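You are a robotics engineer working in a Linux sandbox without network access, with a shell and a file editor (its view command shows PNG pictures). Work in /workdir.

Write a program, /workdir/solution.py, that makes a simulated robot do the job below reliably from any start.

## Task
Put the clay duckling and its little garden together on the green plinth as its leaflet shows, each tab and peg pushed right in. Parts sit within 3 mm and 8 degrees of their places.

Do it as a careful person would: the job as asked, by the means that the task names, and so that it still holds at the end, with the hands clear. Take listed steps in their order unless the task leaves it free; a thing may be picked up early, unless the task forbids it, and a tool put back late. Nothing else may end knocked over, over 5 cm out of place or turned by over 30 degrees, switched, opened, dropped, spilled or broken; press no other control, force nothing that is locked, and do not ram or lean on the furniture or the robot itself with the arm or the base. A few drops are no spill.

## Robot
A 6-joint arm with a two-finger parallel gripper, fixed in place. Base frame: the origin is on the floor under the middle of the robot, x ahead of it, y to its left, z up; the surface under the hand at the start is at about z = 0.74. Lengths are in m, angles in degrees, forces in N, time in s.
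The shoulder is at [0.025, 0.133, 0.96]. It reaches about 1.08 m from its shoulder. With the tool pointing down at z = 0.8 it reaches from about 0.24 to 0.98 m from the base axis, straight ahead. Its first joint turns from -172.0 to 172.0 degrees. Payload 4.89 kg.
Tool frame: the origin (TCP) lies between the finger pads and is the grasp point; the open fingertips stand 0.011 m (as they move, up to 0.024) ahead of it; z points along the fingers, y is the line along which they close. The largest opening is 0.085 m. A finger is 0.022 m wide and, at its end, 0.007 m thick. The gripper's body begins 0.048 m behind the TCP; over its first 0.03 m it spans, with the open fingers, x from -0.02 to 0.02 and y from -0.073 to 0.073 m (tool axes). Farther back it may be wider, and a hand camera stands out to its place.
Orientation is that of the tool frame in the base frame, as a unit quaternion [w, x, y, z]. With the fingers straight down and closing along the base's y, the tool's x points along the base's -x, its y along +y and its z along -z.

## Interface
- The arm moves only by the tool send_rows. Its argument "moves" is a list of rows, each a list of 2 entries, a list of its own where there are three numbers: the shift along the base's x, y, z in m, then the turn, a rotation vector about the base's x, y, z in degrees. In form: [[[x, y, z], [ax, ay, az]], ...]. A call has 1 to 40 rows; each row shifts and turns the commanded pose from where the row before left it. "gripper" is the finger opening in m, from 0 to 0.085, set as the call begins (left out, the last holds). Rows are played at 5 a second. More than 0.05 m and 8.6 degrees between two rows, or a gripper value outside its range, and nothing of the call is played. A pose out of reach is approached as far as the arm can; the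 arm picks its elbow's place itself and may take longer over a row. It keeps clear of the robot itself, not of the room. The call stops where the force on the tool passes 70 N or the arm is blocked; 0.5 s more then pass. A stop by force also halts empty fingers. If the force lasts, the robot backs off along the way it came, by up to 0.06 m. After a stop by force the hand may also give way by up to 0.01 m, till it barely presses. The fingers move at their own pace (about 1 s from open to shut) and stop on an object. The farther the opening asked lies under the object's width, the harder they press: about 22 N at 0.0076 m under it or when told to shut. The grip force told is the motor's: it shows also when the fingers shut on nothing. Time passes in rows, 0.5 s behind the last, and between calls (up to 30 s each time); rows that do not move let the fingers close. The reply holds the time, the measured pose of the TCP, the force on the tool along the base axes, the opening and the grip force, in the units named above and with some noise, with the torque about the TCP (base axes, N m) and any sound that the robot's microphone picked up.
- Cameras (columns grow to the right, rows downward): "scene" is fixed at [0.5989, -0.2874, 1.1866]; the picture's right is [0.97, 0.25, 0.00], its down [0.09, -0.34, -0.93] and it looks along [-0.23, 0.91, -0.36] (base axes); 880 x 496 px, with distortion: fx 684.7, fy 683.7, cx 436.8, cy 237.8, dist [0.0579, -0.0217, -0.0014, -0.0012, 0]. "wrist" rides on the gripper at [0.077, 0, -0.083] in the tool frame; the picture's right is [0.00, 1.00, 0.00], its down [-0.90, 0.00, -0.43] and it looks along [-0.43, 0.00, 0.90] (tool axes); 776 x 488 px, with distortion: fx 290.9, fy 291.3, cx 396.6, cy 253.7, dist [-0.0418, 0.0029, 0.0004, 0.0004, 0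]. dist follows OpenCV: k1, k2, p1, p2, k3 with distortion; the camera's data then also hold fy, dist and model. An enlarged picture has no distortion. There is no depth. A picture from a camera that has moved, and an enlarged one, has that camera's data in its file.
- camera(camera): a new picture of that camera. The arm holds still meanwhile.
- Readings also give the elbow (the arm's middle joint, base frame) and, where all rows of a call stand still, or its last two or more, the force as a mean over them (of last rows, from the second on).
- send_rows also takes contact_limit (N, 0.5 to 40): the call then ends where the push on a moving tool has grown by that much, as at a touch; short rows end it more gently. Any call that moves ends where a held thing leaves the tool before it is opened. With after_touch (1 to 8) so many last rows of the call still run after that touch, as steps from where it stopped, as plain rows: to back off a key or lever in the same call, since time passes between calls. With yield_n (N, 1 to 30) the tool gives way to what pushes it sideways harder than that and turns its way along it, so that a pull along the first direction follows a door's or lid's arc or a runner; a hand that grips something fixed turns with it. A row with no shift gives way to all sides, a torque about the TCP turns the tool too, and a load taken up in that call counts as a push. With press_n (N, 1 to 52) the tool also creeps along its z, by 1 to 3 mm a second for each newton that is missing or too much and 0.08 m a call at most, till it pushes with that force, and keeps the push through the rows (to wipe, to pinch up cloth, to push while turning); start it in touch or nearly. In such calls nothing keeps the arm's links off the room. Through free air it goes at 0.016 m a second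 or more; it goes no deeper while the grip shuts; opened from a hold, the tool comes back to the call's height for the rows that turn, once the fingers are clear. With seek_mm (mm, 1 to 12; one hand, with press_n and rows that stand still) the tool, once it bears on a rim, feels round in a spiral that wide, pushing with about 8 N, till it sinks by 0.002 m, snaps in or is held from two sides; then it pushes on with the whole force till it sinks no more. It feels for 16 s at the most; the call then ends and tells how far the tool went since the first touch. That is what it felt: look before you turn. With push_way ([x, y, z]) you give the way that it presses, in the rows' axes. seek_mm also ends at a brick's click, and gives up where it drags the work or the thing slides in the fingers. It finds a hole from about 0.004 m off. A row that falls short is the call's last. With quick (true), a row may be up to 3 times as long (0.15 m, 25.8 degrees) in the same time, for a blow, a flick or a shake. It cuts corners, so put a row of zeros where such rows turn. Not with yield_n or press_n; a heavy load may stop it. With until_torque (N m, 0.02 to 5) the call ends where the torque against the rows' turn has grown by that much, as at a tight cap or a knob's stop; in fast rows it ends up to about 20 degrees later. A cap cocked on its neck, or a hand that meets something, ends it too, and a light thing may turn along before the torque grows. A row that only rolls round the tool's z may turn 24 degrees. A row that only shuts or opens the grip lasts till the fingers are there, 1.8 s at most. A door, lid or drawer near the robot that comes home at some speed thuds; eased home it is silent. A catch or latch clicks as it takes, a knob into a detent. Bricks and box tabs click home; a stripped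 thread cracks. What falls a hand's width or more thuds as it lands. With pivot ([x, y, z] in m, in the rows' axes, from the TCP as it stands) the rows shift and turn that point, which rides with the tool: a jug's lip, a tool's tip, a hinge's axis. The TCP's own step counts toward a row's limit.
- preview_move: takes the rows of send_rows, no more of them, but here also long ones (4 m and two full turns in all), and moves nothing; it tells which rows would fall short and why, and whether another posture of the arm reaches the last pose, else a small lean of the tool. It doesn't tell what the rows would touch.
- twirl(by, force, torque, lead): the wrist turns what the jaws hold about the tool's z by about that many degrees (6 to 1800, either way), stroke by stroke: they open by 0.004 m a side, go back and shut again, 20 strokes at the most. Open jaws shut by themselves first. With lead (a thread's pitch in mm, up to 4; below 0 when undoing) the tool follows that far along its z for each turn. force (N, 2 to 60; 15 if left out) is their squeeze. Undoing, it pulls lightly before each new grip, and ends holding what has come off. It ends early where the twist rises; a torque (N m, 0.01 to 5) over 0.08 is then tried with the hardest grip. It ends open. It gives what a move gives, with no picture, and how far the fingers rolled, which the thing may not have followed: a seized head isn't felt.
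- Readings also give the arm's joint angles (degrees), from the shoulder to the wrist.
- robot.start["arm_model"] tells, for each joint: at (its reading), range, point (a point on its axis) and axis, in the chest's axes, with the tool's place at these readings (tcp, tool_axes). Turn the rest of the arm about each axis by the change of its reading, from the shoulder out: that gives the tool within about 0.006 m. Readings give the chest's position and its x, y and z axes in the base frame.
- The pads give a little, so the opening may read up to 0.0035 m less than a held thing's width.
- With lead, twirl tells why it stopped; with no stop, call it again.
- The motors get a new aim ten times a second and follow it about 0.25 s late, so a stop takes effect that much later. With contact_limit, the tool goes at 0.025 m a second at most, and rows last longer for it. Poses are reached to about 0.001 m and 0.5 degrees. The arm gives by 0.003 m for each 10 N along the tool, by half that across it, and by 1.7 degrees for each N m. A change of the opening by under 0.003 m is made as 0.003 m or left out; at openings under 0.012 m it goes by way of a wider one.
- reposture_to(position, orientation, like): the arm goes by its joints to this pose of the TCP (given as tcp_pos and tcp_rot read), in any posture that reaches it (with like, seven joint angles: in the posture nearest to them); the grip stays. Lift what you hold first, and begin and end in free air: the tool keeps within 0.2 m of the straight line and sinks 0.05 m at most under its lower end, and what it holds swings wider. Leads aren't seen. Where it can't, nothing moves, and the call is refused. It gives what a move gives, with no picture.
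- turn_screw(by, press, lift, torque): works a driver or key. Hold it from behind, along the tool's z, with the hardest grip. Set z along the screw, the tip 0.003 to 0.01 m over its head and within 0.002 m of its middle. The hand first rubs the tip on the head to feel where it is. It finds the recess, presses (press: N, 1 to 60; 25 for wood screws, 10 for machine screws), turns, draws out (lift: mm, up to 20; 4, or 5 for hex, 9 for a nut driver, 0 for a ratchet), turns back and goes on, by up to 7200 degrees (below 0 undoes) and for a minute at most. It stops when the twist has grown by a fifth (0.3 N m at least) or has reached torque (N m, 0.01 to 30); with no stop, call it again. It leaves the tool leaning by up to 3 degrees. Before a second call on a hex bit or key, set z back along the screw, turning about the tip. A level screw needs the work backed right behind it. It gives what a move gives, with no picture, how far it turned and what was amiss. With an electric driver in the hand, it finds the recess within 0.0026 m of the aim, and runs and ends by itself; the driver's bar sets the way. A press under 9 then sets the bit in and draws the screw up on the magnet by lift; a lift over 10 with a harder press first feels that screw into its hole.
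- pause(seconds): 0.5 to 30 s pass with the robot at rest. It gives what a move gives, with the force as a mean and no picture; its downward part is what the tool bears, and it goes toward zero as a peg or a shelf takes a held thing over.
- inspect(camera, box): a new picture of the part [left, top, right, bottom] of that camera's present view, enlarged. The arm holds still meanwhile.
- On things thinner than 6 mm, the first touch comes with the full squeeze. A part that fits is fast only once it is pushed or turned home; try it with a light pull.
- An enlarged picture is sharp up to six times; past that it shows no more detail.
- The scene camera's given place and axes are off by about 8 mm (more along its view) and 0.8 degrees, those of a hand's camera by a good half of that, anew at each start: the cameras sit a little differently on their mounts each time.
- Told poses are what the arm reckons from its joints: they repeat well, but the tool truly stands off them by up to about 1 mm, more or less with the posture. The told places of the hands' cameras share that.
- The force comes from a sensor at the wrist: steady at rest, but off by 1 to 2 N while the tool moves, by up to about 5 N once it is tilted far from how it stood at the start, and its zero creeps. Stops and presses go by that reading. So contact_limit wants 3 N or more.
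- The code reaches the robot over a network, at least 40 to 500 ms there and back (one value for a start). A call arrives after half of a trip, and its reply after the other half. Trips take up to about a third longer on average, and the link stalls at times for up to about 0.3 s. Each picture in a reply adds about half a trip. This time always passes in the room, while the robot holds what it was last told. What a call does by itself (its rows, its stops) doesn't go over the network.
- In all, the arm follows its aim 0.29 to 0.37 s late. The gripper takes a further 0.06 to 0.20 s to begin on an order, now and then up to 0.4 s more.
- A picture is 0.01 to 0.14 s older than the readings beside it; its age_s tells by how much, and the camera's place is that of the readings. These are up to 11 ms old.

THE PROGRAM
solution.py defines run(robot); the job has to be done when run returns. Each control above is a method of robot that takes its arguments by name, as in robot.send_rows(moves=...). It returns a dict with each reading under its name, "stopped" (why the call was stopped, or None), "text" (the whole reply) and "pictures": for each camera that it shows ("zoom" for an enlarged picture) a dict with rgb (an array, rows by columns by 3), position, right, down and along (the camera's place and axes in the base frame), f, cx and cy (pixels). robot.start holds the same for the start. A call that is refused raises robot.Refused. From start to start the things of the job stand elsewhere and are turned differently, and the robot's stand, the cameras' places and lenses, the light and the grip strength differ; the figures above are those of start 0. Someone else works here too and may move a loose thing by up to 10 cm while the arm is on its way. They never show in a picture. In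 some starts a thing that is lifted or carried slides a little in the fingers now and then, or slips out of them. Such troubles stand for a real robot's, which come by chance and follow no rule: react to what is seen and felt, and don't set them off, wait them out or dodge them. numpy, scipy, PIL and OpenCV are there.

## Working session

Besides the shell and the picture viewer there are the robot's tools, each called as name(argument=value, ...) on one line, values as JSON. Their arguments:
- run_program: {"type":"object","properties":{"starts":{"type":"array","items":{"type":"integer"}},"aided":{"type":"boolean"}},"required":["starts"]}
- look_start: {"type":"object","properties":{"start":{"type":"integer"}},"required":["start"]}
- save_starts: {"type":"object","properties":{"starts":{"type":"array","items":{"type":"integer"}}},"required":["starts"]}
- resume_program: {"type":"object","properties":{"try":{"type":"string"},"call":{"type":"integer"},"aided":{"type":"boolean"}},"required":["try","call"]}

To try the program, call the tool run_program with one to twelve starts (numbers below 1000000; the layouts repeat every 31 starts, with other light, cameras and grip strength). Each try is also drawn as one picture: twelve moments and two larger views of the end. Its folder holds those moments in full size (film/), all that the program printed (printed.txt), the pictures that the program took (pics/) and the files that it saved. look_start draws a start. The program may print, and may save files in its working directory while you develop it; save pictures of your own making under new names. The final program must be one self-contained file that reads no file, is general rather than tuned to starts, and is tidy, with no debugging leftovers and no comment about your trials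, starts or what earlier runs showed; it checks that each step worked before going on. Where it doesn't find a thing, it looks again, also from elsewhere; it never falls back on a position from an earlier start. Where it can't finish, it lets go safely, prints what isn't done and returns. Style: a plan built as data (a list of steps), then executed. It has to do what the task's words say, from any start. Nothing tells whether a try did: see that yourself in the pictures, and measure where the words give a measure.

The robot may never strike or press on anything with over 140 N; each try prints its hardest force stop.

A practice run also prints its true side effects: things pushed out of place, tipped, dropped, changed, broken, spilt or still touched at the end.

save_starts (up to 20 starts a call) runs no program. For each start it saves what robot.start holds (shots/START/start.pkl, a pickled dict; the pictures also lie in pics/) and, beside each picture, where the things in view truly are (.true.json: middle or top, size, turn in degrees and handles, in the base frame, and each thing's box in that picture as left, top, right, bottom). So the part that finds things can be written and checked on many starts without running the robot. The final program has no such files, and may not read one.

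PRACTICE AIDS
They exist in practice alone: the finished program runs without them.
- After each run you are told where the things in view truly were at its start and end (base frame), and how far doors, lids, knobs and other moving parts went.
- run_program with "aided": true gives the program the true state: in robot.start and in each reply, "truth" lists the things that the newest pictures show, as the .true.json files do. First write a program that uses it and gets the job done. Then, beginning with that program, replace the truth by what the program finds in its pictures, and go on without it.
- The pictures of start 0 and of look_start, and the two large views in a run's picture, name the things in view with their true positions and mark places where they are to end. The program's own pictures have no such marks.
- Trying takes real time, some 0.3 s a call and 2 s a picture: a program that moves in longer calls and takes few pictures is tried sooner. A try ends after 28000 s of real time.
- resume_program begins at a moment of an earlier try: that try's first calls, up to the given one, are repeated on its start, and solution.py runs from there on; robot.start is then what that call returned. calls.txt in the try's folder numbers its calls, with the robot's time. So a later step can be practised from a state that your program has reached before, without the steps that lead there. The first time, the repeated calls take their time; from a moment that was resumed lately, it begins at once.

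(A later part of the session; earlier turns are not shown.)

```bash
cd /workdir; cut -c1-200 runs/032_start26/log.txt | sed -E 's/\s+/ /g' | grep -v follow | head -60
```

```text
#483 t0 == attempt left wing
PRINT left wing: no wing is to be seen
#483 t0 == attempt left wing
#495 t946 survey (13.6s) plinth s0.84 t0.0 y-47.2 [e[-1.1 0.6 0.1] t0 y-47.0]; head s0.80 t0.6 y-123.4 [e[-1.7 0.4 0.9] t0 y-124.0]; hat s0.65 t0.5 y21.2 [e[-1.3 0.3 1.5] t0 y14.0]; collar s0.67
PRINT left wing: no wing is to be seen
#499 t965 == attempt left wing
#511 t989 survey (12.6s) plinth s0.84 t0.0 y-47.2 [e[-1. 0.8 -0. ] t0 y-47.0]; head s0.76 t0.3 y-123.4 [e[-1.6 0.6 0.6] t0 y-124.0]; hat s0.63 t0.2 y87.6 [e[-1.2 0.6 1. ] t0 y14.0]; collar s0.70
PRINT left wing: no wing is to be seen
#515 t1009 == attempt left wing
#527 t1033 survey (10.6s) plinth s0.84 t0.0 y-47.2 [e[-1.1 0.7 0.2] t0 y-47.0]; head s0.78 t0.6 y-123.3 [e[-1.8 0.5 0.7] t0 y-124.0]; hat s0.66 t0.3 y115.9 [e[-1.2 0.6 1.4] t0 y14.0]; collar s0.
PRINT left wing: no wing is to be seen
#531 t1051 == attempt left wing
#543 t1074 survey (13.6s) plinth s0.84 t0.0 y-47.2 [e[-1. 0.5 -0.3] t0 y-47.0]; head s0.81 t0.7 y-123.1 [e[-1.5 0.5 0.2] t0 y-124.0]; hat s0.61 t0.5 y30.9 [e[-1.2 0.2 0.6] t0 y14.0]; collar s0.6
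PRINT left wing: no wing is to be seen
#547 t1095 == attempt left wing
#559 t1119 survey (10.8s) plinth s0.84 t0.0 y-47.2 [e[-1. 0.6 -0.1] t0 y-47.0]; head s0.81 t0.4 y-123.6 [e[-1.5 0.6 1.1] t0 y-124.0]; hat s0.62 t0.3 y47.2 [e[-1. 0.6 1.4] t0 y14.0]; collar s0.6
PRINT left wing: no wing is to be seen
#563 t1139 == attempt left wing
#575 t1163 survey (11.4s) plinth s0.84 t0.0 y-47.2 [e[-0.5 0.5 -0.3] t0 y-47.0]; head s0.76 t0.8 y-123.3 [e[-0.7 0.4 -0.2] t0 y-124.0]; hat s0.64 t0.1 y-78.9 [e[-0.4 -0.1 0.1] t0 y14.0]; collar s0.
PRINT left wing: no wing is to be seen
#579 t1181 == attempt left wing
#591 t1205 survey (15.4s) plinth s0.84 t0.0 y-47.2 [e[-0.5 0.7 -0. ] t0 y-47.0]; head s0.76 t0.3 y-123.5 [e[-0.9 0.6 0.5] t0 y-124.0]; hat s0.58 t0.9 y-78.9 [e[-0.3 -0.2 -0.1] t0 y14.0]; collar s0.
PRINT left wing: no wing is to be seen
#595 t1227 == attempt left wing
#607 t1253 survey (33.6s) plinth s0.84 t0.0 y-47.1 [e[-0.4 0.8 -0.1] t0 y-47.0]; head s0.81 t0.3 y-123.2 [e[-0.9 0.7 0.7] t0 y-124.0]; hat s0.65 t0.1 y-23.8 [e[-0.4 0.4 0.8] t0 y14.0]; collar s0.
PRINT left wing: no wing is to be seen
#611 t1290 == attempt left wing
#623 t1315 survey (15.1s) plinth s0.84 t0.0 y-47.1 [e[-0.5 0.9 -0.1] t0 y-47.0]; head s0.77 t0.5 y-123.1 [e[-0.9 0.6 0.6] t0 y-124.0]; hat s0.59 t0.2 y-68.7 [e[-0.5 0.2 0.6] t0 y14.0]; collar s0.
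PRINT left wing: no wing is to be seen
#627 t1337 == attempt left wing
#639 t1361 survey (14.9s) plinth s0.84 t0.0 y-47.2 [e[-0.5 0.8 -0.2] t0 y-47.0]; head s0.81 t0.5 y-123.6 [e[-1. 0.7 0.5] t0 y-124.0]; hat s0.63 t0.3 y64.1 [e[-0.5 0.4 1. ] t0 y14.0]; collar s0.7
PRINT left wing: no wing is to be seen
#643 t1382 == attempt left wing
#655 t1406 survey (13.6s) plinth s0.84 t0.0 y-47.2 [e[-0.5 0.8 -0.2] t0 y-47.0]; head s0.78 t0.1 y-123.4 [e[-0.9 0.7 0.3] t0 y-124.0]; hat s0.58 t0.4 y-63.9 [e[-0.5 0.2 0.7] t0 y14.0]; collar s0.
PRINT left wing: no wing is to be seen
#659 t1427 == attempt left wing
#671 t1452 survey (13.3s) plinth s0.84 t0.0 y-47.2 [e[-0.5 0.7 -0.2] t0 y-47.0]; head s0.80 t0.8 y-122.9 [e[-1. 0.5 0.4] t0 y-124.0]; hat s0.63 t0.3 y-156.6 [e[-0.5 0.3 0.7] t0 y14.0]; collar s0
PRINT left wing: no wing is to be seen
#675 t1472 == attempt left wing
#687 t1495 survey (14.4s) plinth s0.84 t0.0 y-47.2 [e[-0.6 0.8 -0.3] t0 y-47.0]; head s0.77 t0.5 y-123.5 [e[-0.9 0.5 0.3] t0 y-124.0]; hat s0.65 t0.1 y-68.5 [e[-0.5 0.3 0.6] t0 y14.0]; collar s0.
PRINT left wing: no wing is to be seen
#691 t1516 == attempt left wing
#703 t1540 survey (12.0s) plinth s0.84 t0.0 y-47.2 [e[-0.5 0.7 -0. ] t0 y-47.0]; head s0.82 t0.7 y-123.1 [e[-1. 0.6 0.3] t0 y-124.0]; hat s0.59 t0.3 y-75.8 [e[-0.6 0.2 1.1] t0 y14.0]; collar s0.
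PRINT left wing: no wing is to be seen
#707 t1558 == attempt left wing
#719 t1581 survey (14.9s) plinth s0.84 t0.0 y-47.2 [e[-0.4 0.7 -0. ] t0 y-47.0]; head s0.79 t0.5 y-123.5 [e[-0.9 0.6 0.2] t0 y-124.0]; hat s0.63 t0.2 y-80.8 [e[-0.4 0.3 0.6] t0 y14.0]; collar s0.
PRINT left wing: no wing is to be seen
#723 t1603 == attempt left wing
#735 t1628 survey (14.9s) plinth s0.84 t0.0 y-47.2 [e[-0.5 0.8 -0.1] t0 y-47.0]; head s0.79 t0.3 y-123.1 [e[-0.8 0.4 0.3] t0 y-124.0]; hat s0.60 t0.2 y16.2 [e[-0.4 0.1 0.7] t0 y14.0]; collar s0.6
PRINT left wing: no wing is to be seen
#739 t1649 == attempt left wing
#751 t1672 survey (9.0s) plinth s0.84 t0.0 y-47.2 [e[-0.5 0.9 -0.1] t0 y-47.0]; head s0.79 t0.8 y-123.6 [e[-1. 0.7 0.4] t0 y-124.0]; hat s0.59 t0.5 y-78.1 [e[-0.4 0.5 0.4] t0 y14.0]; collar s0.7
PRINT left wing: no wing is to be seen
#755 t1687 == attempt left wing
#767 t1710 survey (12.2s) plinth s0.84 t0.0 y-47.2 [e[-0.5 0.9 0. ] t0 y-47.0]; head s0.81 t0.7 y-123.5 [e[-1.2 0.7 0.6] t0 y-124.0]; hat s0.59 t0.3 y-80.3 [e[-0.5 0.4 0.9] t0 y14.0]; collar s0.
PRINT left wing: no wing is to be seen
#771 t1729 == attempt left wing
#783 t1752 survey (9.3s) plinth s0.84 t0.0 y-47.1 [e[-0.6 0.9 -0.1] t0 y-47.0]; head s0.82 t0.8 y-123.5 [e[-1. 0.9 0.4] t0 y-124.0]; hat s0.62 t0.6 y1.6 [e[-0.6 0.6 0.9] t0 y14.0]; collar s0.69 
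PRINT left wing: no wing is to be seen
#787 t1768 == attempt left wing
```

```bash
cd /workdir && wc -l src/*.py && cat dev/cfg.py && ls runs | tail -20 && cat src/i_shop.py
```

```text
   103 src/a_head.py
    34 src/b0_paint.py
   137 src/b_shape.py
   208 src/c_kit.py
   165 src/d_vision.py
   214 src/e_search.py
   103 src/f_kin.py
    89 src/g_room.py
   134 src/h_arm.py
   348 src/i_shop.py
   143 src/j_grasp.py
   494 src/k_build.py
  2172 total
resume=('030_start26',483); only=['left foot','right foot','toadstool','tulip','egg','body','tail','right wing','left wing']
021_start26
021_start27
024_start19
024_start298
029_start1042
029_start50
030_start1005
030_start1073
030_start1197
030_start125
030_start143
030_start19
030_start21
030_start24
030_start26
030_start50
030_start52
030_start81
031_start26
032_start26


# ---------------------------------------------------------------- the workplace as the robot knows it

def gaze(target, directions, distance, rights):
    """Tool poses whose camera sees the target from those directions, a little above the fingers."""
    own = frames(Y, LENS[:3, :3] @ [0, -0.18, 1], LENS[:3, 3])
    return frames(rights, -directions, target + directions * distance) @ inv(own)


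class Workplace:
    """Keeps track of where everything is, moves the arm through it and looks at it.

    The hold is the held part's pose in the tool frame; done has the part of each finished step by the step's name.
    The more setbacks there have been in a step, the more the places to look from are varied.
    """
    SURVEY = [(0.26, -0.17), (0.26, 0.09), (0.02, 0.09), (-0.21, 0.11), (-0.21, -0.16), (0.02, -0.17)]
    HUB = np.array([0.08, -0.28, 0])

    def __init__(self, robot):
        self.robot, self.arm = robot, Arm(robot)
        self.mounts, self.gains = {'wrist': np.eye(4), 'scene': np.eye(4)}, {'wrist': 1.0, 'scene': 1.0}
        self.scene_pose = View(robot.start['pictures']['scene']).told
        self.mat = self.leaflet = self.plinth = self.held = self.hold = None
        self.blocks, self.loose, self.done = [], [], {}
        self.calibrated, self.outdated, self.setbacks, self.leeway = False, True, 0, 0.0
        self.chance = np.random.default_rng(0)

    @property
    def built(self):
        return list(self.done.values())

    def on_mat(self, xs, ys, zs=(0,)):
        """The points of a grid that is given in the mat's frame."""
        return apply(self.mat.pose, np.array([*itertools.product(xs, ys, zs)]))

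    def carried(self):
        """The held part, where it is now."""
        self.held.pose = self.arm.pose @ self.hold
        return self.held

    # ------------------------------------------------------------ moving

    def obstacles(self, but=()):
        """All that stands in the way but those things; till the plinth is found, the table counts as covered."""
        boxes = [(self.mat.pose, *corners) for corners in FURNITURE]
        balls = [rim(T, low * [1, 1, 0], high * [0.6, 1, 1], 0.015) for T, low, high in boxes[2:4]]
        if self.plinth is None:
            boxes += [(self.mat.pose, np.array([-1, -0.35, -1]), np.array([1, 1, 0.13])),
                      (self.mat.pose, np.array([-0.25, 0.2, -1]), np.array([1, 1, 0.28]))]
            return Obstacles(TABLE, boxes, balls)
        sheet = (self.leaflet.pose, np.array([-0.212, -0.003, -0.01]), np.array([0.212, 0.12, 0.303]))
        slabs = [(t.pose, t.part.shape.corners[0].min(0), t.part.shape.corners[0].max(0) - BRUSH * Z)
                 for t in [self.plinth, *self.blocks]]
        post = np.array([[x, 10, z, 4.6] for x in (-2.2, 2.2) for z in range(24, POST_TOP - 1, 5)]) * MM
        balls += [rim(sheet[0] @ turn(X, 90), [-0.212, -0.01, -0.1], [0.212, 0.303, 0.003], 0.012)]
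        balls += [rim(*slab, 0.006) for slab in slabs] + [moved(post, self.plinth.pose)]
        balls += [moved(t.part.beads + [0, 0, 0, 0 if t.near else MM], t.pose)
                  for t in self.built + self.loose if t not in but]
        return Obstacles(TABLE - BRUSH, boxes + [sheet] + slabs, balls, self.leeway)

    def held_beads(self):
        return None if self.held is None else moved(self.held.part.beads, self.hold)

    def go(self, T, opening=None):
        """Takes the tool to a pose by a free path, with the fingers set on the way."""
        obstacles, held, widest = self.obstacles(), self.held_beads(), max(self.arm.opening, opening or 0)
        path = route(self.arm.aim, T, obstacles, apply(self.mat.pose, self.HUB), widest, held)
        if path is None or obstacles.gap(T[None], self.arm.opening if opening is None else opening)[0] < -3 * MM:
            raise Setback('there is no free path')
        self.arm.play(path, **({} if opening is None else {'gripper': opening}))

    # ------------------------------------------------------------ looking

    def hand(self):
        """The hand and the arm behind it, as a thing that blocks the sight."""
        opening, chain = self.arm.opening, posture(np.nan_to_num(joints_for(self.arm.pose[None])))[1][0]
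        links = zip(apply(inv(self.arm.pose), ARM_BALLS[:, :4] @ chain) / MM, ARM_BALLS[:, 4] / MM)
        pieces = [*corners(hand_boxes(opening - 1.5 * MM, fingertip(opening) + MM)) / MM,
                  prism((80, 80, -330), (80, 80, -95)), *[blob(centre, radius, 30) for centre, radius in links]]
        return Thing(Part('hand', 'dark', [('dark', piece) for piece in pieces]), self.arm.pose)

    def picture(self, camera, point=None, half=None):
        """A new view; given a point, enlarged to show half a picture's height (m) round it."""
        start = self.robot.start['pictures'][camera]
        size = np.array(start['rgb'].shape[1::-1])
        low, high = np.zeros(2), size
        if point is not None:
            told = self.arm.pose @ LENS if camera == 'wrist' else self.scene_pose
            local = apply(inv(told @ self.mounts[camera]), point)
            extent = np.clip(half / local[2] * start['f'] * size / size[1], size / 14, size / 2)
            middle = np.clip(local[:2] / local[2] * start['f'] + [start['cx'], start['cy']], extent, size - extent)
            low, high = middle - extent, middle + extent
        box = np.clip([low, high], 0, size).round(1).ravel().tolist()
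        picture = self.robot.inspect(camera=camera, box=box)['pictures']['zoom']
        view = View(picture, self.mounts[camera], self.gains[camera], (0.3 if camera == 'wrist' else 0.8) * MM)
        view.hand = self.hand()
        if self.held is not None:
            self.carried()
        self.screen([view])
        return view

    def screen(self, views):
        """Tells the views what may hide things, and which of their pixels show open ground."""
        fixed = [t for t in [self.leaflet, self.plinth, *self.blocks, self.held] if t is not None]
        for view in views:
            view.screens = [view.hand, *fixed, *self.built, *self.loose]
            if self.leaflet is not None:
                pixels = np.stack(np.meshgrid(*[np.arange(1.5, n, 4) for n in view.size]), -1)
                floor = view.on_level(pixels, TABLE).reshape(-1, 3)
                free = box_gap(apply(inv(self.mat.pose), floor), *WORK_AREA) < 0
                for thing in [view.hand, self.leaflet, *self.built, *self.loose]:
                    free[free] = ~thing.hides(view.eye, floor[free])
                free = cv2.erode(free.reshape(pixels.shape[:2]).astype(np.uint8), np.ones((3, 3)))
                view.ground = cv2.resize(free, tuple(view.size), interpolation=cv2.INTER_NEAREST) > 0

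    def view_from_near(self, target, distance, half=None, tilt=20, others=(), but=None, turned=False):
        """Goes where the hand's camera sees the target well and unlike the other views, and takes a picture."""
        tilts, azimuths, rolls = map(np.ravel, np.meshgrid([1, 12, 24, 36, 48], range(0, 360, 24), range(0, 360, 24)))
        directions = heading(azimuths) * np.sin(np.radians(tilts))[:, None] + np.outer(np.cos(np.radians(tilts)), Z)
        T = gaze(target, directions, distance, heading(rolls))
        q = joints_for(T)
        gap = self.obstacles().gap(T, 0.085, held=self.held_beads())
        cost = abs(tilts - tilt) / 40 + np.nan_to_num(abs(q - joints_for(self.arm.aim)).max(1)) / 200
        cost += np.where((gap > 12 * MM) & (spare_range(q) > 4), 0, 100) + np.maximum(1 - spare_range(q) / 15, 0)
        cost += self.chance.random(len(T)) * min(self.setbacks, 5) * 0.4
        for view in others:
            cost += 2.5 * np.maximum(1 - np.degrees(np.arccos(directions @ unit(view.eye - target) * 0.999)) / 48, 0)
            cost += turned * np.maximum(T[:, :3, 1] @ view.pose[:3, 0], 0) * 3
        if self.plinth is not None:
            ring = target + 12 * MM * np.vstack([heading(np.arange(0, 360, 60)), 0 * Z])
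            for direction in np.unique(directions, axis=0):
                eye = target + distance * direction
                behind = ring - np.outer((ring[:, 2] - TABLE) / direction[2], direction) + (ring - target) / 1.5
                bad = self.leaflet.hides(eye, behind) | (box_gap(apply(inv(self.mat.pose), behind), *WORK_AREA) > 0)
                hidden = np.any([t.hides(eye, ring) for t in [self.leaflet, self.plinth, *self.blocks, *self.built,
                                                             *self.loose] if t is not but], axis=0)
                cost[(directions == direction).all(1)] += 2 * hidden.mean() + 1.5 * bad.mean()
        if cost.min() >= 100:
            raise Setback('no place to look from')
        self.go(T[cost.argmin()], None if self.held else 0.085)
        return self.picture('wrist', None if half is None else target, half)

    def find_mat(self):
        """Finds the mat from where the arm stands, then again from above it."""
        def seen_in(views, cell):
            mat = locate(MAT, views, np.zeros(3), 1.3, cell)
            if mat.score > 0.12:
                self.mat = Thing(MAT, mat.pose @ turn(Z, 180 * (mat.pose[:3, 1] @ mat.pose[:3, 3] < 0)))
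            return mat.score > 0.12

        for _ in range(4):
            if seen_in([self.picture('scene'), self.picture('wrist')], 8 * MM):
                above = [self.view_from_near(apply(self.mat.pose, np.array([0.05, -0.05, 0])), 0.44, tilt=0)]
                self.balance('wrist', above)
                if seen_in(above, 6 * MM):
                    return fit([self.mat], [UPRIGHT], above, (20, 12, 8, 5, 3))
            else:
                at = self.arm.aim[:3, 3]
                self.arm.line(shift(0.04 * Z - 0.15 * at * [1, 1, 0]) @ turn(Z, 20, at) @ self.arm.aim)
        raise Setback('the mat is not to be seen')

    def balance(self, camera, views):
        """Sets a camera's colours by the bare wood in front of the mat."""
        wood = self.on_mat(np.arange(-0.28, 0.5, 0.02), (-0.2, -0.26, -0.32))
        pixels = [view.project(wood) for view in views]
        samples = np.vstack([view.colours(at[None])[0][view.shows(at)] for view, at in zip(views, pixels)])
        samples = samples[likeness(hue_of(samples), PAINT_NAMES.index('wood')) > 0.3]
        if len(samples) > 20:
            light = samples.sum(1)
            gain = WOOD / np.median(samples / light[:, None], 0) / np.median(light)
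            self.gains[camera] *= gain
            for view in views:
                view.rgb *= gain

    def find_fixtures(self, views):
        """Finds the mat, the leaflet, the blocks and the plinth."""
        fit([self.mat], [UPRIGHT], views, (30, 20, 10, 5, 3, 2), mount=None if self.calibrated else (6, 0.6, 0.6))
        self.mounts['wrist'] = views[0].mount
        guesses = [Thing(LEAFLET, self.mat.pose @ shift([x, 0.165, 0]) @ LEAN) for x in np.arange(-0.02, 0.24, 0.03)]
        for guess in guesses:
            fit([guess], [(30, 2, 2)], views[:4], (20, 14, 9, 5, 3))
        self.leaflet = Thing(EASEL, max(guesses, key=lambda guess: guess.score).pose)
        self.screen(views)
        blocks = [locate(block, views, self.mat.middle - 0.1 * self.mat.pose[:3, 0], 0.36, 4 * MM) for block in BLOCKS]
        self.blocks = blocks
        plinth = locate(PLINTH, views, self.mat.middle, 0.4, 4 * MM)
        guesses = [Thing(PLINTH, plinth.pose @ turn(Z, a)) for a in (0, 180)]
        if BODY.name in self.done:
            guesses = [min(guesses, key=lambda guess: turn_between(guess.pose, self.plinth.pose))]
        for view in views:
            view.screens = [view.hand, self.leaflet]
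        for guess in blocks + guesses:
            fit([guess], [UPRIGHT], views, (8, 5, 3, 2, 1.5))
        plinth = max(guesses, key=lambda guess: guess.score)
        if plinth.score < 0.3:
            raise Setback('the plinth is not to be seen')
        self.plinth = self.plinth or plinth
        self.move(self.plinth, plinth.pose)
        self.screen(views)

    def move(self, fixture, T):
        """Notes a new pose of a block, or of the plinth with all that is built on it."""
        change = T @ inv(fixture.pose)
        for thing in [fixture, *self.built] if fixture is self.plinth else [fixture]:
            thing.pose = change @ thing.pose

    def follow(self, fixture, views):
        """Brings the pose of the plinth or a block up to date; tells whether the views show it near where it was."""
        noted, trials = fixture.pose, []
        starts = [(0 * X, (1.5, 0.05, 1), ())] + [(way, (6, 0.05, 4), (8, 6)) for way in (X, -X, Y, -Y)]
        for way, leeway, farther in starts:
            fixture.pose = noted @ shift(6 * MM * way)
            fit([fixture], [leeway], views, (*farther, 4, 3, 2, 1.2, 0.8))
            trials.append((fixture.score * (0.9 if farther else 1), fixture.pose))
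            if trials[0][0] > 0.7:
                break
        fixture.pose, (fixture.score, found) = noted, max(trials, key=lambda trial: trial[0])
        if fixture.score > 0.5:
            self.move(fixture, found)
        return fixture.score > 0.5

    def calibrate(self, views):
        """Corrects the mounts of both cameras against the plinth and the other fixtures."""
        near = []
        for _ in range(4):
            near.append(self.view_from_near(self.plinth.middle - 0.03 * Z, 0.3, 0.1, 30, near, self.plinth, True))
        fixtures, leaflet = [self.plinth, self.mat, *self.blocks], inv(self.mat.pose) @ self.leaflet.pose
        fit(fixtures, [(10, 0.1, 2)] * len(fixtures), views + near, (10, 7, 5, 3, 2, 1.5, 1, 0.8), mount=(6, 0.6, 0.6))
        self.mounts['wrist'], self.leaflet.pose = near[0].mount, self.mat.pose @ leaflet
        scene = [self.picture('scene')]
        self.balance('scene', scene)
        fit([self.mat], [STILL], scene, (45, 35, 25, 18, 12, 8), mount=(10, 0.8, 0.8))
        self.mounts['scene'] = scene[0].mount
        scene.append(self.picture('scene', self.plinth.middle, 0.1))
        fit(fixtures, [STILL] * len(fixtures), scene, (10, 7, 5, 3, 2, 1.5, 1), mount=(8, 0.5, 0.5))
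        self.mounts['scene'] = scene[0].mount

    def survey(self):
        """Looks over the whole table from above and notes everything on it anew."""
        if not self.calibrated:
            self.arm.unfold()
            self.find_mat()
        jitter = self.chance.uniform(-0.015, 0.015, (len(self.SURVEY), 2)) * min(self.setbacks, 4)
        places = np.pad(self.SURVEY + jitter, ((0, 0), (0, 1)))
        views = [self.view_from_near(place, 0.36, tilt=0) for place in apply(self.mat.pose, places)]
        self.loose = []
        if not self.calibrated:
            self.balance('wrist', views)
        self.find_fixtures(views)
        if not self.calibrated:
            self.take_stock(views, self.mat.middle, 1.0, 2)
            self.calibrate(views)
            self.calibrated, self.loose = True, []
        self.take_stock(views, self.mat.middle, 1.0, 4)
        self.outdated = False

    def vacant(self, point):
        """Whether the point lies in no part, and not deep in a fixture."""
        return (all(t.distance(point) > 0 for t in [self.leaflet, *self.loose, *self.built])
                and all(t.distance(point) > -3.5 * MM for t in [self.plinth, *self.blocks]))

    def take_stock(self, views, centre, radius, tries):
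        """Finds and lists the loose parts within a radius of a point; those that the views can't show stay as noted."""
        def showing(point):
            usable = [v for v in views if v.shows(v.project(point), 12) and not v.screened(point[None])[0]]
            return sorted(usable, key=lambda v: np.linalg.norm((v.eye - point)[:2]))[:3]

        def landing(view, pixel):
            low, high = (view.on_level(pixel, TABLE + height) for height in (14 * MM, 33 * MM))
            return high if any(t.hides(view.eye, low[None])[0] for t in [self.plinth, *self.blocks]) else low

        def add(paint, point, guesses=()):
            seen = showing(point)
            thing = identify(paint, seen, point, tries, guesses) if seen else None
            if thing is None:
                return
            thing.near = len(seen) > 1 and max(pixel_size(v, point) for v in seen) < 0.5 * MM
            if thing.score > (0.3 if thing.near else 0.2) and self.vacant(thing.middle):
                found.append(thing)
                self.loose.append(thing)
                self.screen(views)

        former, found = [t for t in self.loose if np.linalg.norm((t.middle - centre)[:2]) < radius], []
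        self.loose = [t for t in self.loose if t not in former]
        self.screen(views)
        for thing in sorted(former, key=lambda t: -t.part.shape.radius):
            if len(showing(thing.middle)) < 2:
                self.loose.append(thing)
                self.screen(views)
            else:
                add(thing.part.paint, thing.middle, [thing])
        for paint in dict.fromkeys(part.paint for part in sorted(LOOSE_PARTS, key=lambda p: -p.shape.radius)):
            tried = []
            while True:
                spots = [(area * pixel_size(view, point) ** 2 * view.rays(at)[2] ** 2, point) for view in views
                         for at, area in blots(view, paint) for point in [landing(view, at)]
                         if np.linalg.norm((point - centre)[:2]) < radius
                         and all(np.linalg.norm(point - other) > 8 * MM for other in tried)]
                if not spots:
                    break
                tried.append(max(spots, key=lambda spot: spot[0])[1])
                add(paint, tried[-1])
            due = sum(step.part.paint == paint and step.name not in self.done for step in PLAN)
            surplus = sorted((t for t in self.loose if t.part.paint == paint), key=lambda t: -t.score)[due:]
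            self.loose = [t for t in self.loose if t not in surplus or t.score > 0.45]
        return [t for t in found if t in self.loose]

    def examine(self, thing):
        """Near views of a thing from different sides, with the fixtures in them brought up to date."""
        views = []
        for _ in range(4 if thing.part.ball else 2):
            views.append(self.view_from_near(thing.middle, 0.21, 0.075, 24, views, thing))
        for fixture in [self.plinth, *self.blocks]:
            if fixture.distance(thing.middle) < 0.05:
                self.follow(fixture, views)
        return views

    def puzzle_out(self, part, views, point):
        """Seeks a part by its edges alone, in place of what was ill made out round a point; lists it if it is found."""
        noted, near = self.loose, [t for t in self.loose if np.linalg.norm(t.middle - point) < 0.025]
        if any(t.score > 0.55 for t in near):
            return []
        self.loose = [t for t in noted if t not in near or t.part.paint != part.paint]
        self.screen(views)
        thing = grope(part, views, point, self.chance)
        found = [thing] if thing.score > 0.5 and self.vacant(thing.middle) else []
        self.loose, thing.near = self.loose + found if found else noted, True
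        return found

    def find(self, part, point):
        """The loose part of that kind nearest to a point, freshly seen from near."""
        suspects = [t for t in self.loose if t.part is part or (self.setbacks and t.part.paint == part.paint)]
        for suspect in sorted(suspects, key=lambda t: (t.part is not part, np.linalg.norm(t.middle - point))):
            for _ in range(3):
                noted = suspect.middle
                views = self.examine(suspect)
                found = [t for t in self.take_stock(views, noted, 0.06, 20) if t.part is part and t.score > 0.42]
                found = found or self.puzzle_out(part, views, noted)
                if not found:
                    break
                suspect = min(found, key=lambda t: np.linalg.norm(t.middle - noted))
                if np.linalg.norm(suspect.middle - noted) < 0.02:
                    if part.ball:
                        swivel(suspect, views, 2 * MM)
                    return suspect
        self.outdated = True
        raise Setback(f'no {part.name} is to be seen')
```

```bash
cd /workdir && cat src/e_search.py && cat /tmp/e2.py && cat dev/rr.py
```

```text
# ---------------------------------------------------------------- finding things

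def best_rectangle(votes, size, cell):
    """Where a rectangle covers the most votes and has the fewest round it: their mean, its turn, its middle's cell."""
    reach = int(np.hypot(*size) / 2 / cell) + 4
    offsets = np.stack(np.meshgrid(*[np.arange(-reach, reach + 1) * cell] * 2, [0]), -1)[:, :, 0]
    found = []
    for yaw in range(0, 180, 2):
        outside = (abs(apply(turn(Z, -yaw), offsets))[..., :2] - size / 2).max(-1) / cell
        inside = np.clip(0.5 - outside, 0, 1)
        stencil = 3 * inside - 2 * np.clip(3.5 - outside, 0, 1)
        match = cv2.filter2D(votes.astype(np.float32), -1, stencil, borderType=cv2.BORDER_CONSTANT)
        found.append((match.max() / inside.sum(), yaw, match.argmax()))
    return max(found)


def level_grid(middle, span, cell):
    steps = np.arange(-span, span, cell)
    return np.stack(np.meshgrid(middle[0] + steps, middle[1] + steps, [middle[2]]), -1)[:, :, 0]


def locate(part, views, middle, span, cell):
    """The pose in which a flat part's top best covers its paint, within a span round a point on the table."""
    grid, size = level_grid([*middle[:2], TABLE], span, cell), np.ptp(part.shape.corners[0], axis=0)
    votes, voters = 0, 0.2
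    for view in views:
        pixels = view.project(grid + size[2] * Z)
        seen = view.shows(pixels) & ~view.screened(grid.reshape(-1, 3) + 0.025 * Z).reshape(grid.shape[:2])
        votes, voters = votes + seen * (painted(hue_of(view.colours(pixels)), part.paint) - 0.2), voters + seen
    score, yaw, k = best_rectangle(votes / voters, size[:2], cell)
    thing = Thing(part, shift(grid.reshape(-1, 3)[k]) @ turn(Z, yaw))
    thing.score = score / 0.8
    return thing


def socket_turn(thing, view):
    """By how many degrees the dark socket in a part's underside is turned from its x; None if it doesn't show."""
    light = view.colours(view.project(apply(thing.pose, level_grid([0, 0, 0], 11 * MM, 0.25 * MM)))).sum(-1)
    score, yaw, _ = best_rectangle(1 - light / np.median(light), np.array(SOCKET) * MM, 0.25 * MM)
    return yaw if score > 0.12 else None


def blots(view, paint):
    """The middles and areas (px) of the spots of that paint on the open ground of a view."""
    mask = (painted(view.hue, paint) & view.ground).astype(np.uint8)
    pixel = (view.eye[2] - TABLE) / view.f
    mask = cv2.morphologyEx(mask, cv2.MORPH_OPEN, np.ones((max(2, round(3 * MM / pixel)),) * 2))
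    _, _, stats, middles = cv2.connectedComponentsWithStats(mask)
    return [(at, area) for at, area in zip(middles[1:], stats[1:, 4]) if area * pixel ** 2 > 45 * MM ** 2]


class Patch:
    """The square of a view round a point, at a fixed scale, as maps of the paints."""
    SCALE, HALF = 0.4 * MM, 125

    def __init__(self, view, point):
        self.view = view
        self.zoom = pixel_size(view, point) / self.SCALE
        self.origin = view.project(point) - self.HALF / self.zoom
        grid = np.stack(np.meshgrid(*[np.arange(2 * self.HALF + 1.0)] * 2), -1) / self.zoom + self.origin
        rgb = view.colours(grid)
        column, row = np.clip(np.rint(grid), 0, view.size - 1).astype(int).transpose(2, 0, 1)
        self.seen = view.shows(grid) & view.ground[row, column]
        light = rgb.sum(-1) + 10
        around = cv2.morphologyEx(light, cv2.MORPH_CLOSE, np.ones((23, 23), np.uint8))
        self.dark = np.clip((0.78 - light / around) / 0.2, 0, 1)
        self.hue = hue_of(rgb)

    def map(self, paint):
        if paint == 'dark':
            return self.dark
        return np.where(self.seen, likeness(self.hue, PAINT_NAMES.index(paint)), 0.5).astype(np.float32)

    def place(self, points):
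        return (self.view.project(points) - self.origin) * self.zoom

    def blot(self, paint):
        """The middle of the nearest area of that paint; if that is cut off, it is taken to go on beyond the cut."""
        mask = cv2.morphologyEx(np.uint8(painted(self.hue, paint) & self.seen), cv2.MORPH_OPEN, np.ones((7, 7)))
        count, labels, stats, middles = cv2.connectedComponentsWithStats(mask)
        good = [k for k in range(1, count) if stats[k, 4] * self.SCALE ** 2 > 30 * MM ** 2]
        if not good:
            return None
        rows, columns = np.nonzero(np.isin(labels, good))
        nearest = np.hypot(rows - self.HALF, columns - self.HALF).argmin()
        k = labels[rows[nearest], columns[nearest]]
        border = (cv2.dilate(np.uint8(labels == k), np.ones((7, 7))) > 0) & (labels != k)
        cut = np.argwhere(border & ~self.seen)[:, ::-1] - middles[k]
        return middles[k] + cut.sum(0) / max(len(cut), 1) * min(len(cut) / (0.39 * border.sum() + 1e-9), 1) ** 4


def meet(eyes, rays, near):
    """The point nearest to all the rays, drawn slightly toward a first guess."""
    across = [np.eye(3) - np.outer(ray, ray) for ray in rays]
    return np.linalg.solve(sum(across) + 0.002 * np.eye(3), sum(a @ e for a, e in zip(across, eyes)) + 0.002 * near)


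@cache
def orientations(part, resting):
    """Rotations that cover the ways in which the part rests on a table, or else all ways in which it may lie."""
    if resting:
        poses = [turn(Z, a) @ align(up, Z) for up in part.rests for a in range(0, 360, 6)]
    elif part.round or part.blind:
        poses = [align(Z, axis) for axis in ball_points(400)]
    else:
        poses = [turn(Z, a) @ align(up, Z) for up in ball_points(170) for a in range(0, 360, 18)
                 if len(part.turns) == 1 or up[1] > -0.1]
    return np.array(poses)[:, :3, :3]


def search(part, rotations, patches, near, tries):
    """Poses of the part round a point that explain the colours in the patches, the best first."""
    points, normals, paints, areas = part.spots
    found = [(patch, patch.blot(part.paint)) for patch in patches]
    found = [(patch, blot) for patch, blot in found if blot is not None]
    if not found:
        return []
    centre = meet([p.view.eye for p, _ in found], [p.view.rays(b / p.zoom + p.origin) for p, b in found], near)
    main = paints == PAINT_NAMES.index(part.paint)
    core = points[main].mean(0)
    scores = np.zeros(len(rotations))
    for patch, blot in found:
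        sight = unit(patch.view.eye - centre)
        weight = (np.maximum((sight @ rotations) @ normals.T, 0) * areas).astype(np.float32)
        flatten = (patch.place(centre + MM * np.eye(3)) - patch.place(centre)).T / MM
        pixels = (flatten @ rotations).astype(np.float32) @ (points - core).T.astype(np.float32)
        mass = weight * main
        pixels += (blot - np.einsum('nk,nik->ni', mass, pixels) / mass.sum(1)[:, None])[:, :, None]
        column, row = np.clip(pixels + 0.5, 0, 2 * Patch.HALF).astype(np.int16).swapaxes(0, 1)
        own = patch.map(part.paint)
        for k in np.unique(paints):
            paint = PAINT_NAMES[k]
            value = 2 * patch.map(paint) - 1
            if paint != 'dark' and paint != part.paint:
                value = np.where(own > 0.5, 0, value * (0.4 if paint == 'wood' else 1))
            value = cv2.GaussianBlur(value.astype(np.float32), (0, 0), 2.5)
            mine = paints == k
            scores += (weight[:, mine] * (value[row[:, mine], column[:, mine]] + 0.6 * (paint == 'dark'))).sum(1)
    poses = []
    for k in np.argsort(-scores)[:300]:
        T = pose(rotations[k], centre - rotations[k] @ core)
        if all(part.turn_between(T, other) > 22 for other in poses):
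            poses.append(T)
            if len(poses) == tries:
                break
    return poses


def lowest(thing):
    return apply(thing.pose, thing.part.shape.points)[:, 2].min()


def stem_evidence(thing, view):
    """How much more of the outline of a part's stem is found in the view than would be by chance (m)."""
    line, pixel = contour(thing, view, 120), pixel_size(view, thing.middle)
    offset, sure, _ = seek_edges(view, line, 1.2 * MM / pixel)
    hits = np.minimum(sure / 0.3, 1) / (1 + (offset * pixel / MM) ** 2)
    return (hits - 0.3)[line.paint == PAINT_NAMES.index('wood')].sum() * line.spacing * pixel


def swivel(thing, views, loyalty):
    """Turns a ball about its centre to where its stem shows best, if that beats its present pose by the loyalty (m).

    Down on the table it has to touch the top, and its rests are the likelier ways to lie.
    """
    def merit(T):
        thing.pose = T
        if down and abs(lowest(thing) - TABLE) > 3.5 * MM:
            return -np.inf
        return sum(stem_evidence(thing, view) for view in views) + 6 * MM * (down and part.at_rest(T))

    part, core = thing.part, thing.part.grip.mean(0)
    centre = apply(thing.pose, core)
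    down = centre[2] < TABLE + 0.02
    rotations = [*(orientations(part, True) if down else []), *orientations(part, False)]
    poses = [thing.pose] + [pose(R, centre - R @ core) for R in rotations]
    merits = [merit(T) for T in poses]
    merits[0] = max(merits[0], -MM if np.isfinite(merits[0]) else -1) + loyalty
    thing.pose = poses[np.argmax(merits)]


def identify(paint, views, near, tries, guesses=()):
    """The part of that paint, and its pose, that best matches the views round a point."""
    patches = [Patch(view, near) for view in views]
    trials = [(Thing(part, T), leeway) for part in LOOSE_PARTS if part.paint == paint for leeway in (RESTING, FREE)
              for T in search(part, orientations(part, leeway is RESTING), patches, near, tries)]
    trials += [(Thing(old.part, old.pose), RESTING if old.part.at_rest(old.pose) else FREE) for old in guesses]
    for reaches, keep in (((4, 3, 2), 5), ((2, 1.5, 1, 0.8, 0.7), 1)):
        for thing, leeway in trials:
            fit([thing], [leeway], views, reaches)
            sunk = np.clip((TABLE - lowest(thing)) / (6 * MM) - 0.4, 0, 1)
            resting = leeway is RESTING and thing.part.at_rest(thing.pose)
            thing.evidence += abs(thing.evidence) * (0.2 * resting - sunk)
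        trials = sorted(trials, key=lambda trial: -trial[0].evidence)[:keep]
    return trials[0][0] if trials else None


def grope(part, views, near, chance):
    """The part's best pose round a point, found by fitting random poses and then random variations of the best."""
    core = part.grip.mean(0)
    best = [Thing(part, shift(near - core))]
    for scatter in (7, 3, 3, 3, 3, 3):
        trials = []
        for old in itertools.islice(itertools.cycle(best), 60):
            turned = turn(chance.normal(size=3), chance.uniform(0, 180), apply(old.pose, core)) @ old.pose
            thing = Thing(part, shift(chance.normal(0, scatter * MM, 3)) @ turned)
            thing.pose = shift(max(TABLE - lowest(thing), 0) * Z) @ thing.pose
            fit([thing], [FREE], views, (6, 4, 2.5, 1.5))
            trials.append(thing)
        best = sorted(best + trials, key=lambda thing: -thing.evidence if thing.score else np.inf)[:4]
    fit(best[:1], [FREE], views, (2, 1.5, 1, 0.8, 0.7))
    return best[0]
import sys,pickle; sys.path.insert(0,'/workdir/dev')
from rr import *
R=Run.__new__(Run); R.start,R.calls,R.states,out=pickle.load(open('/tmp/leaf.pkl','rb'))
truth=np.array([0.6395,0.6865,0.761])
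def setup(n,ins):
    w=R.at(n); sus=min(w.loose,key=lambda t:np.linalg.norm(t.middle-truth))
    views=[R.view(w,k) for k in ins[:2]]; w.loose.remove(sus); w.screen(views); return w,sus,views
def true_fit(views):
    best=None
    for a in (130,310):
      for b in (153,-153):
        T=turn(Z,a)@turn(X,b) 
        for T in (T,turn(Z,a)@turn(Y,b)@turn(Z,90)):
            t=Thing(WING,shift(truth-apply(T,WING.shape.middle))@T); fit([t],[FREE],views,(4,3,2,1.5,1,.8,.7))
            if best is None or t.evidence>best.evidence: best=t
    return best
def d(t): return f"{t.part.name} s{t.score:.2f} ev{t.evidence*1000:.0f} t{angle(t.pose[:3,2],Z):.0f} off{np.linalg.norm(t.middle-truth)*1000:.1f} low{(lowest(t)-TABLE)*1000:.1f}"
if __name__=='__main__':
  for n,ins in out:
    w,sus,views=setup(n,ins); t0=time.time()
    t=identify('white',views,sus.middle,20,[sus])
    print(n,'true',d(true_fit(views)),'| id',d(t),round(time.time()-t0,1), [round(angle(v.eye-truth,Z)) for v in views])
# offline access to a recorded run: R=Run('012_start0'); w=R.at(n) builder with the state of the last checkpoint <= n, arm as at call n; R.view(w,n)
import sys,time,json; sys.path.insert(0,'/workdir/dev')
from tools import *
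import mock
g=loadall(); globals().update(g); np.set_printoptions(precision=2,suppress=True,linewidth=200)
_m=open('/workdir/dev/main.py').read(); exec(_m[_m.index('_P = '):_m.index('def vs_truth')])
class Run:
    def __init__(s,d,pics=True):
        s.calls={}; s.states=[]; n=0; first=True
        for r in records(d):
            if r[0]=='start': s.start=r[2]; continue
            if r[0]=='state':
                s.states.append((r[2][0],r[1],r[2][1]))
                if first: n=r[2][0]
                continue
            n+=1; first=False
            if not pics: r[2].pop('pictures',None)
            s.calls[n]=r
    def at(s,n):
        m=mock.Mock(0); m.start=s.start; w=Builder(m); undump(w,([x for x in s.states if x[0]<=n] or s.states[:1])[-1][2]); s.arm(w,n); return w
    def arm(s,w,n):
        k=[k for k in s.calls if k<=n and 'tcp_pos' in s.calls[k][2]]
        if k: w.arm.read(s.calls[max(k)][2]); w.arm.aim=w.arm.pose
    def view(s,w,n):
        s.arm(w,n); cam=s.calls[n][1]['camera']; keep=w.robot.__dict__.get('inspect'); w.robot.inspect=lambda **k:s.calls[n][2]
        return w.picture(cam)
    def truth(s,n): return s.calls[n][2].get('truth')
```

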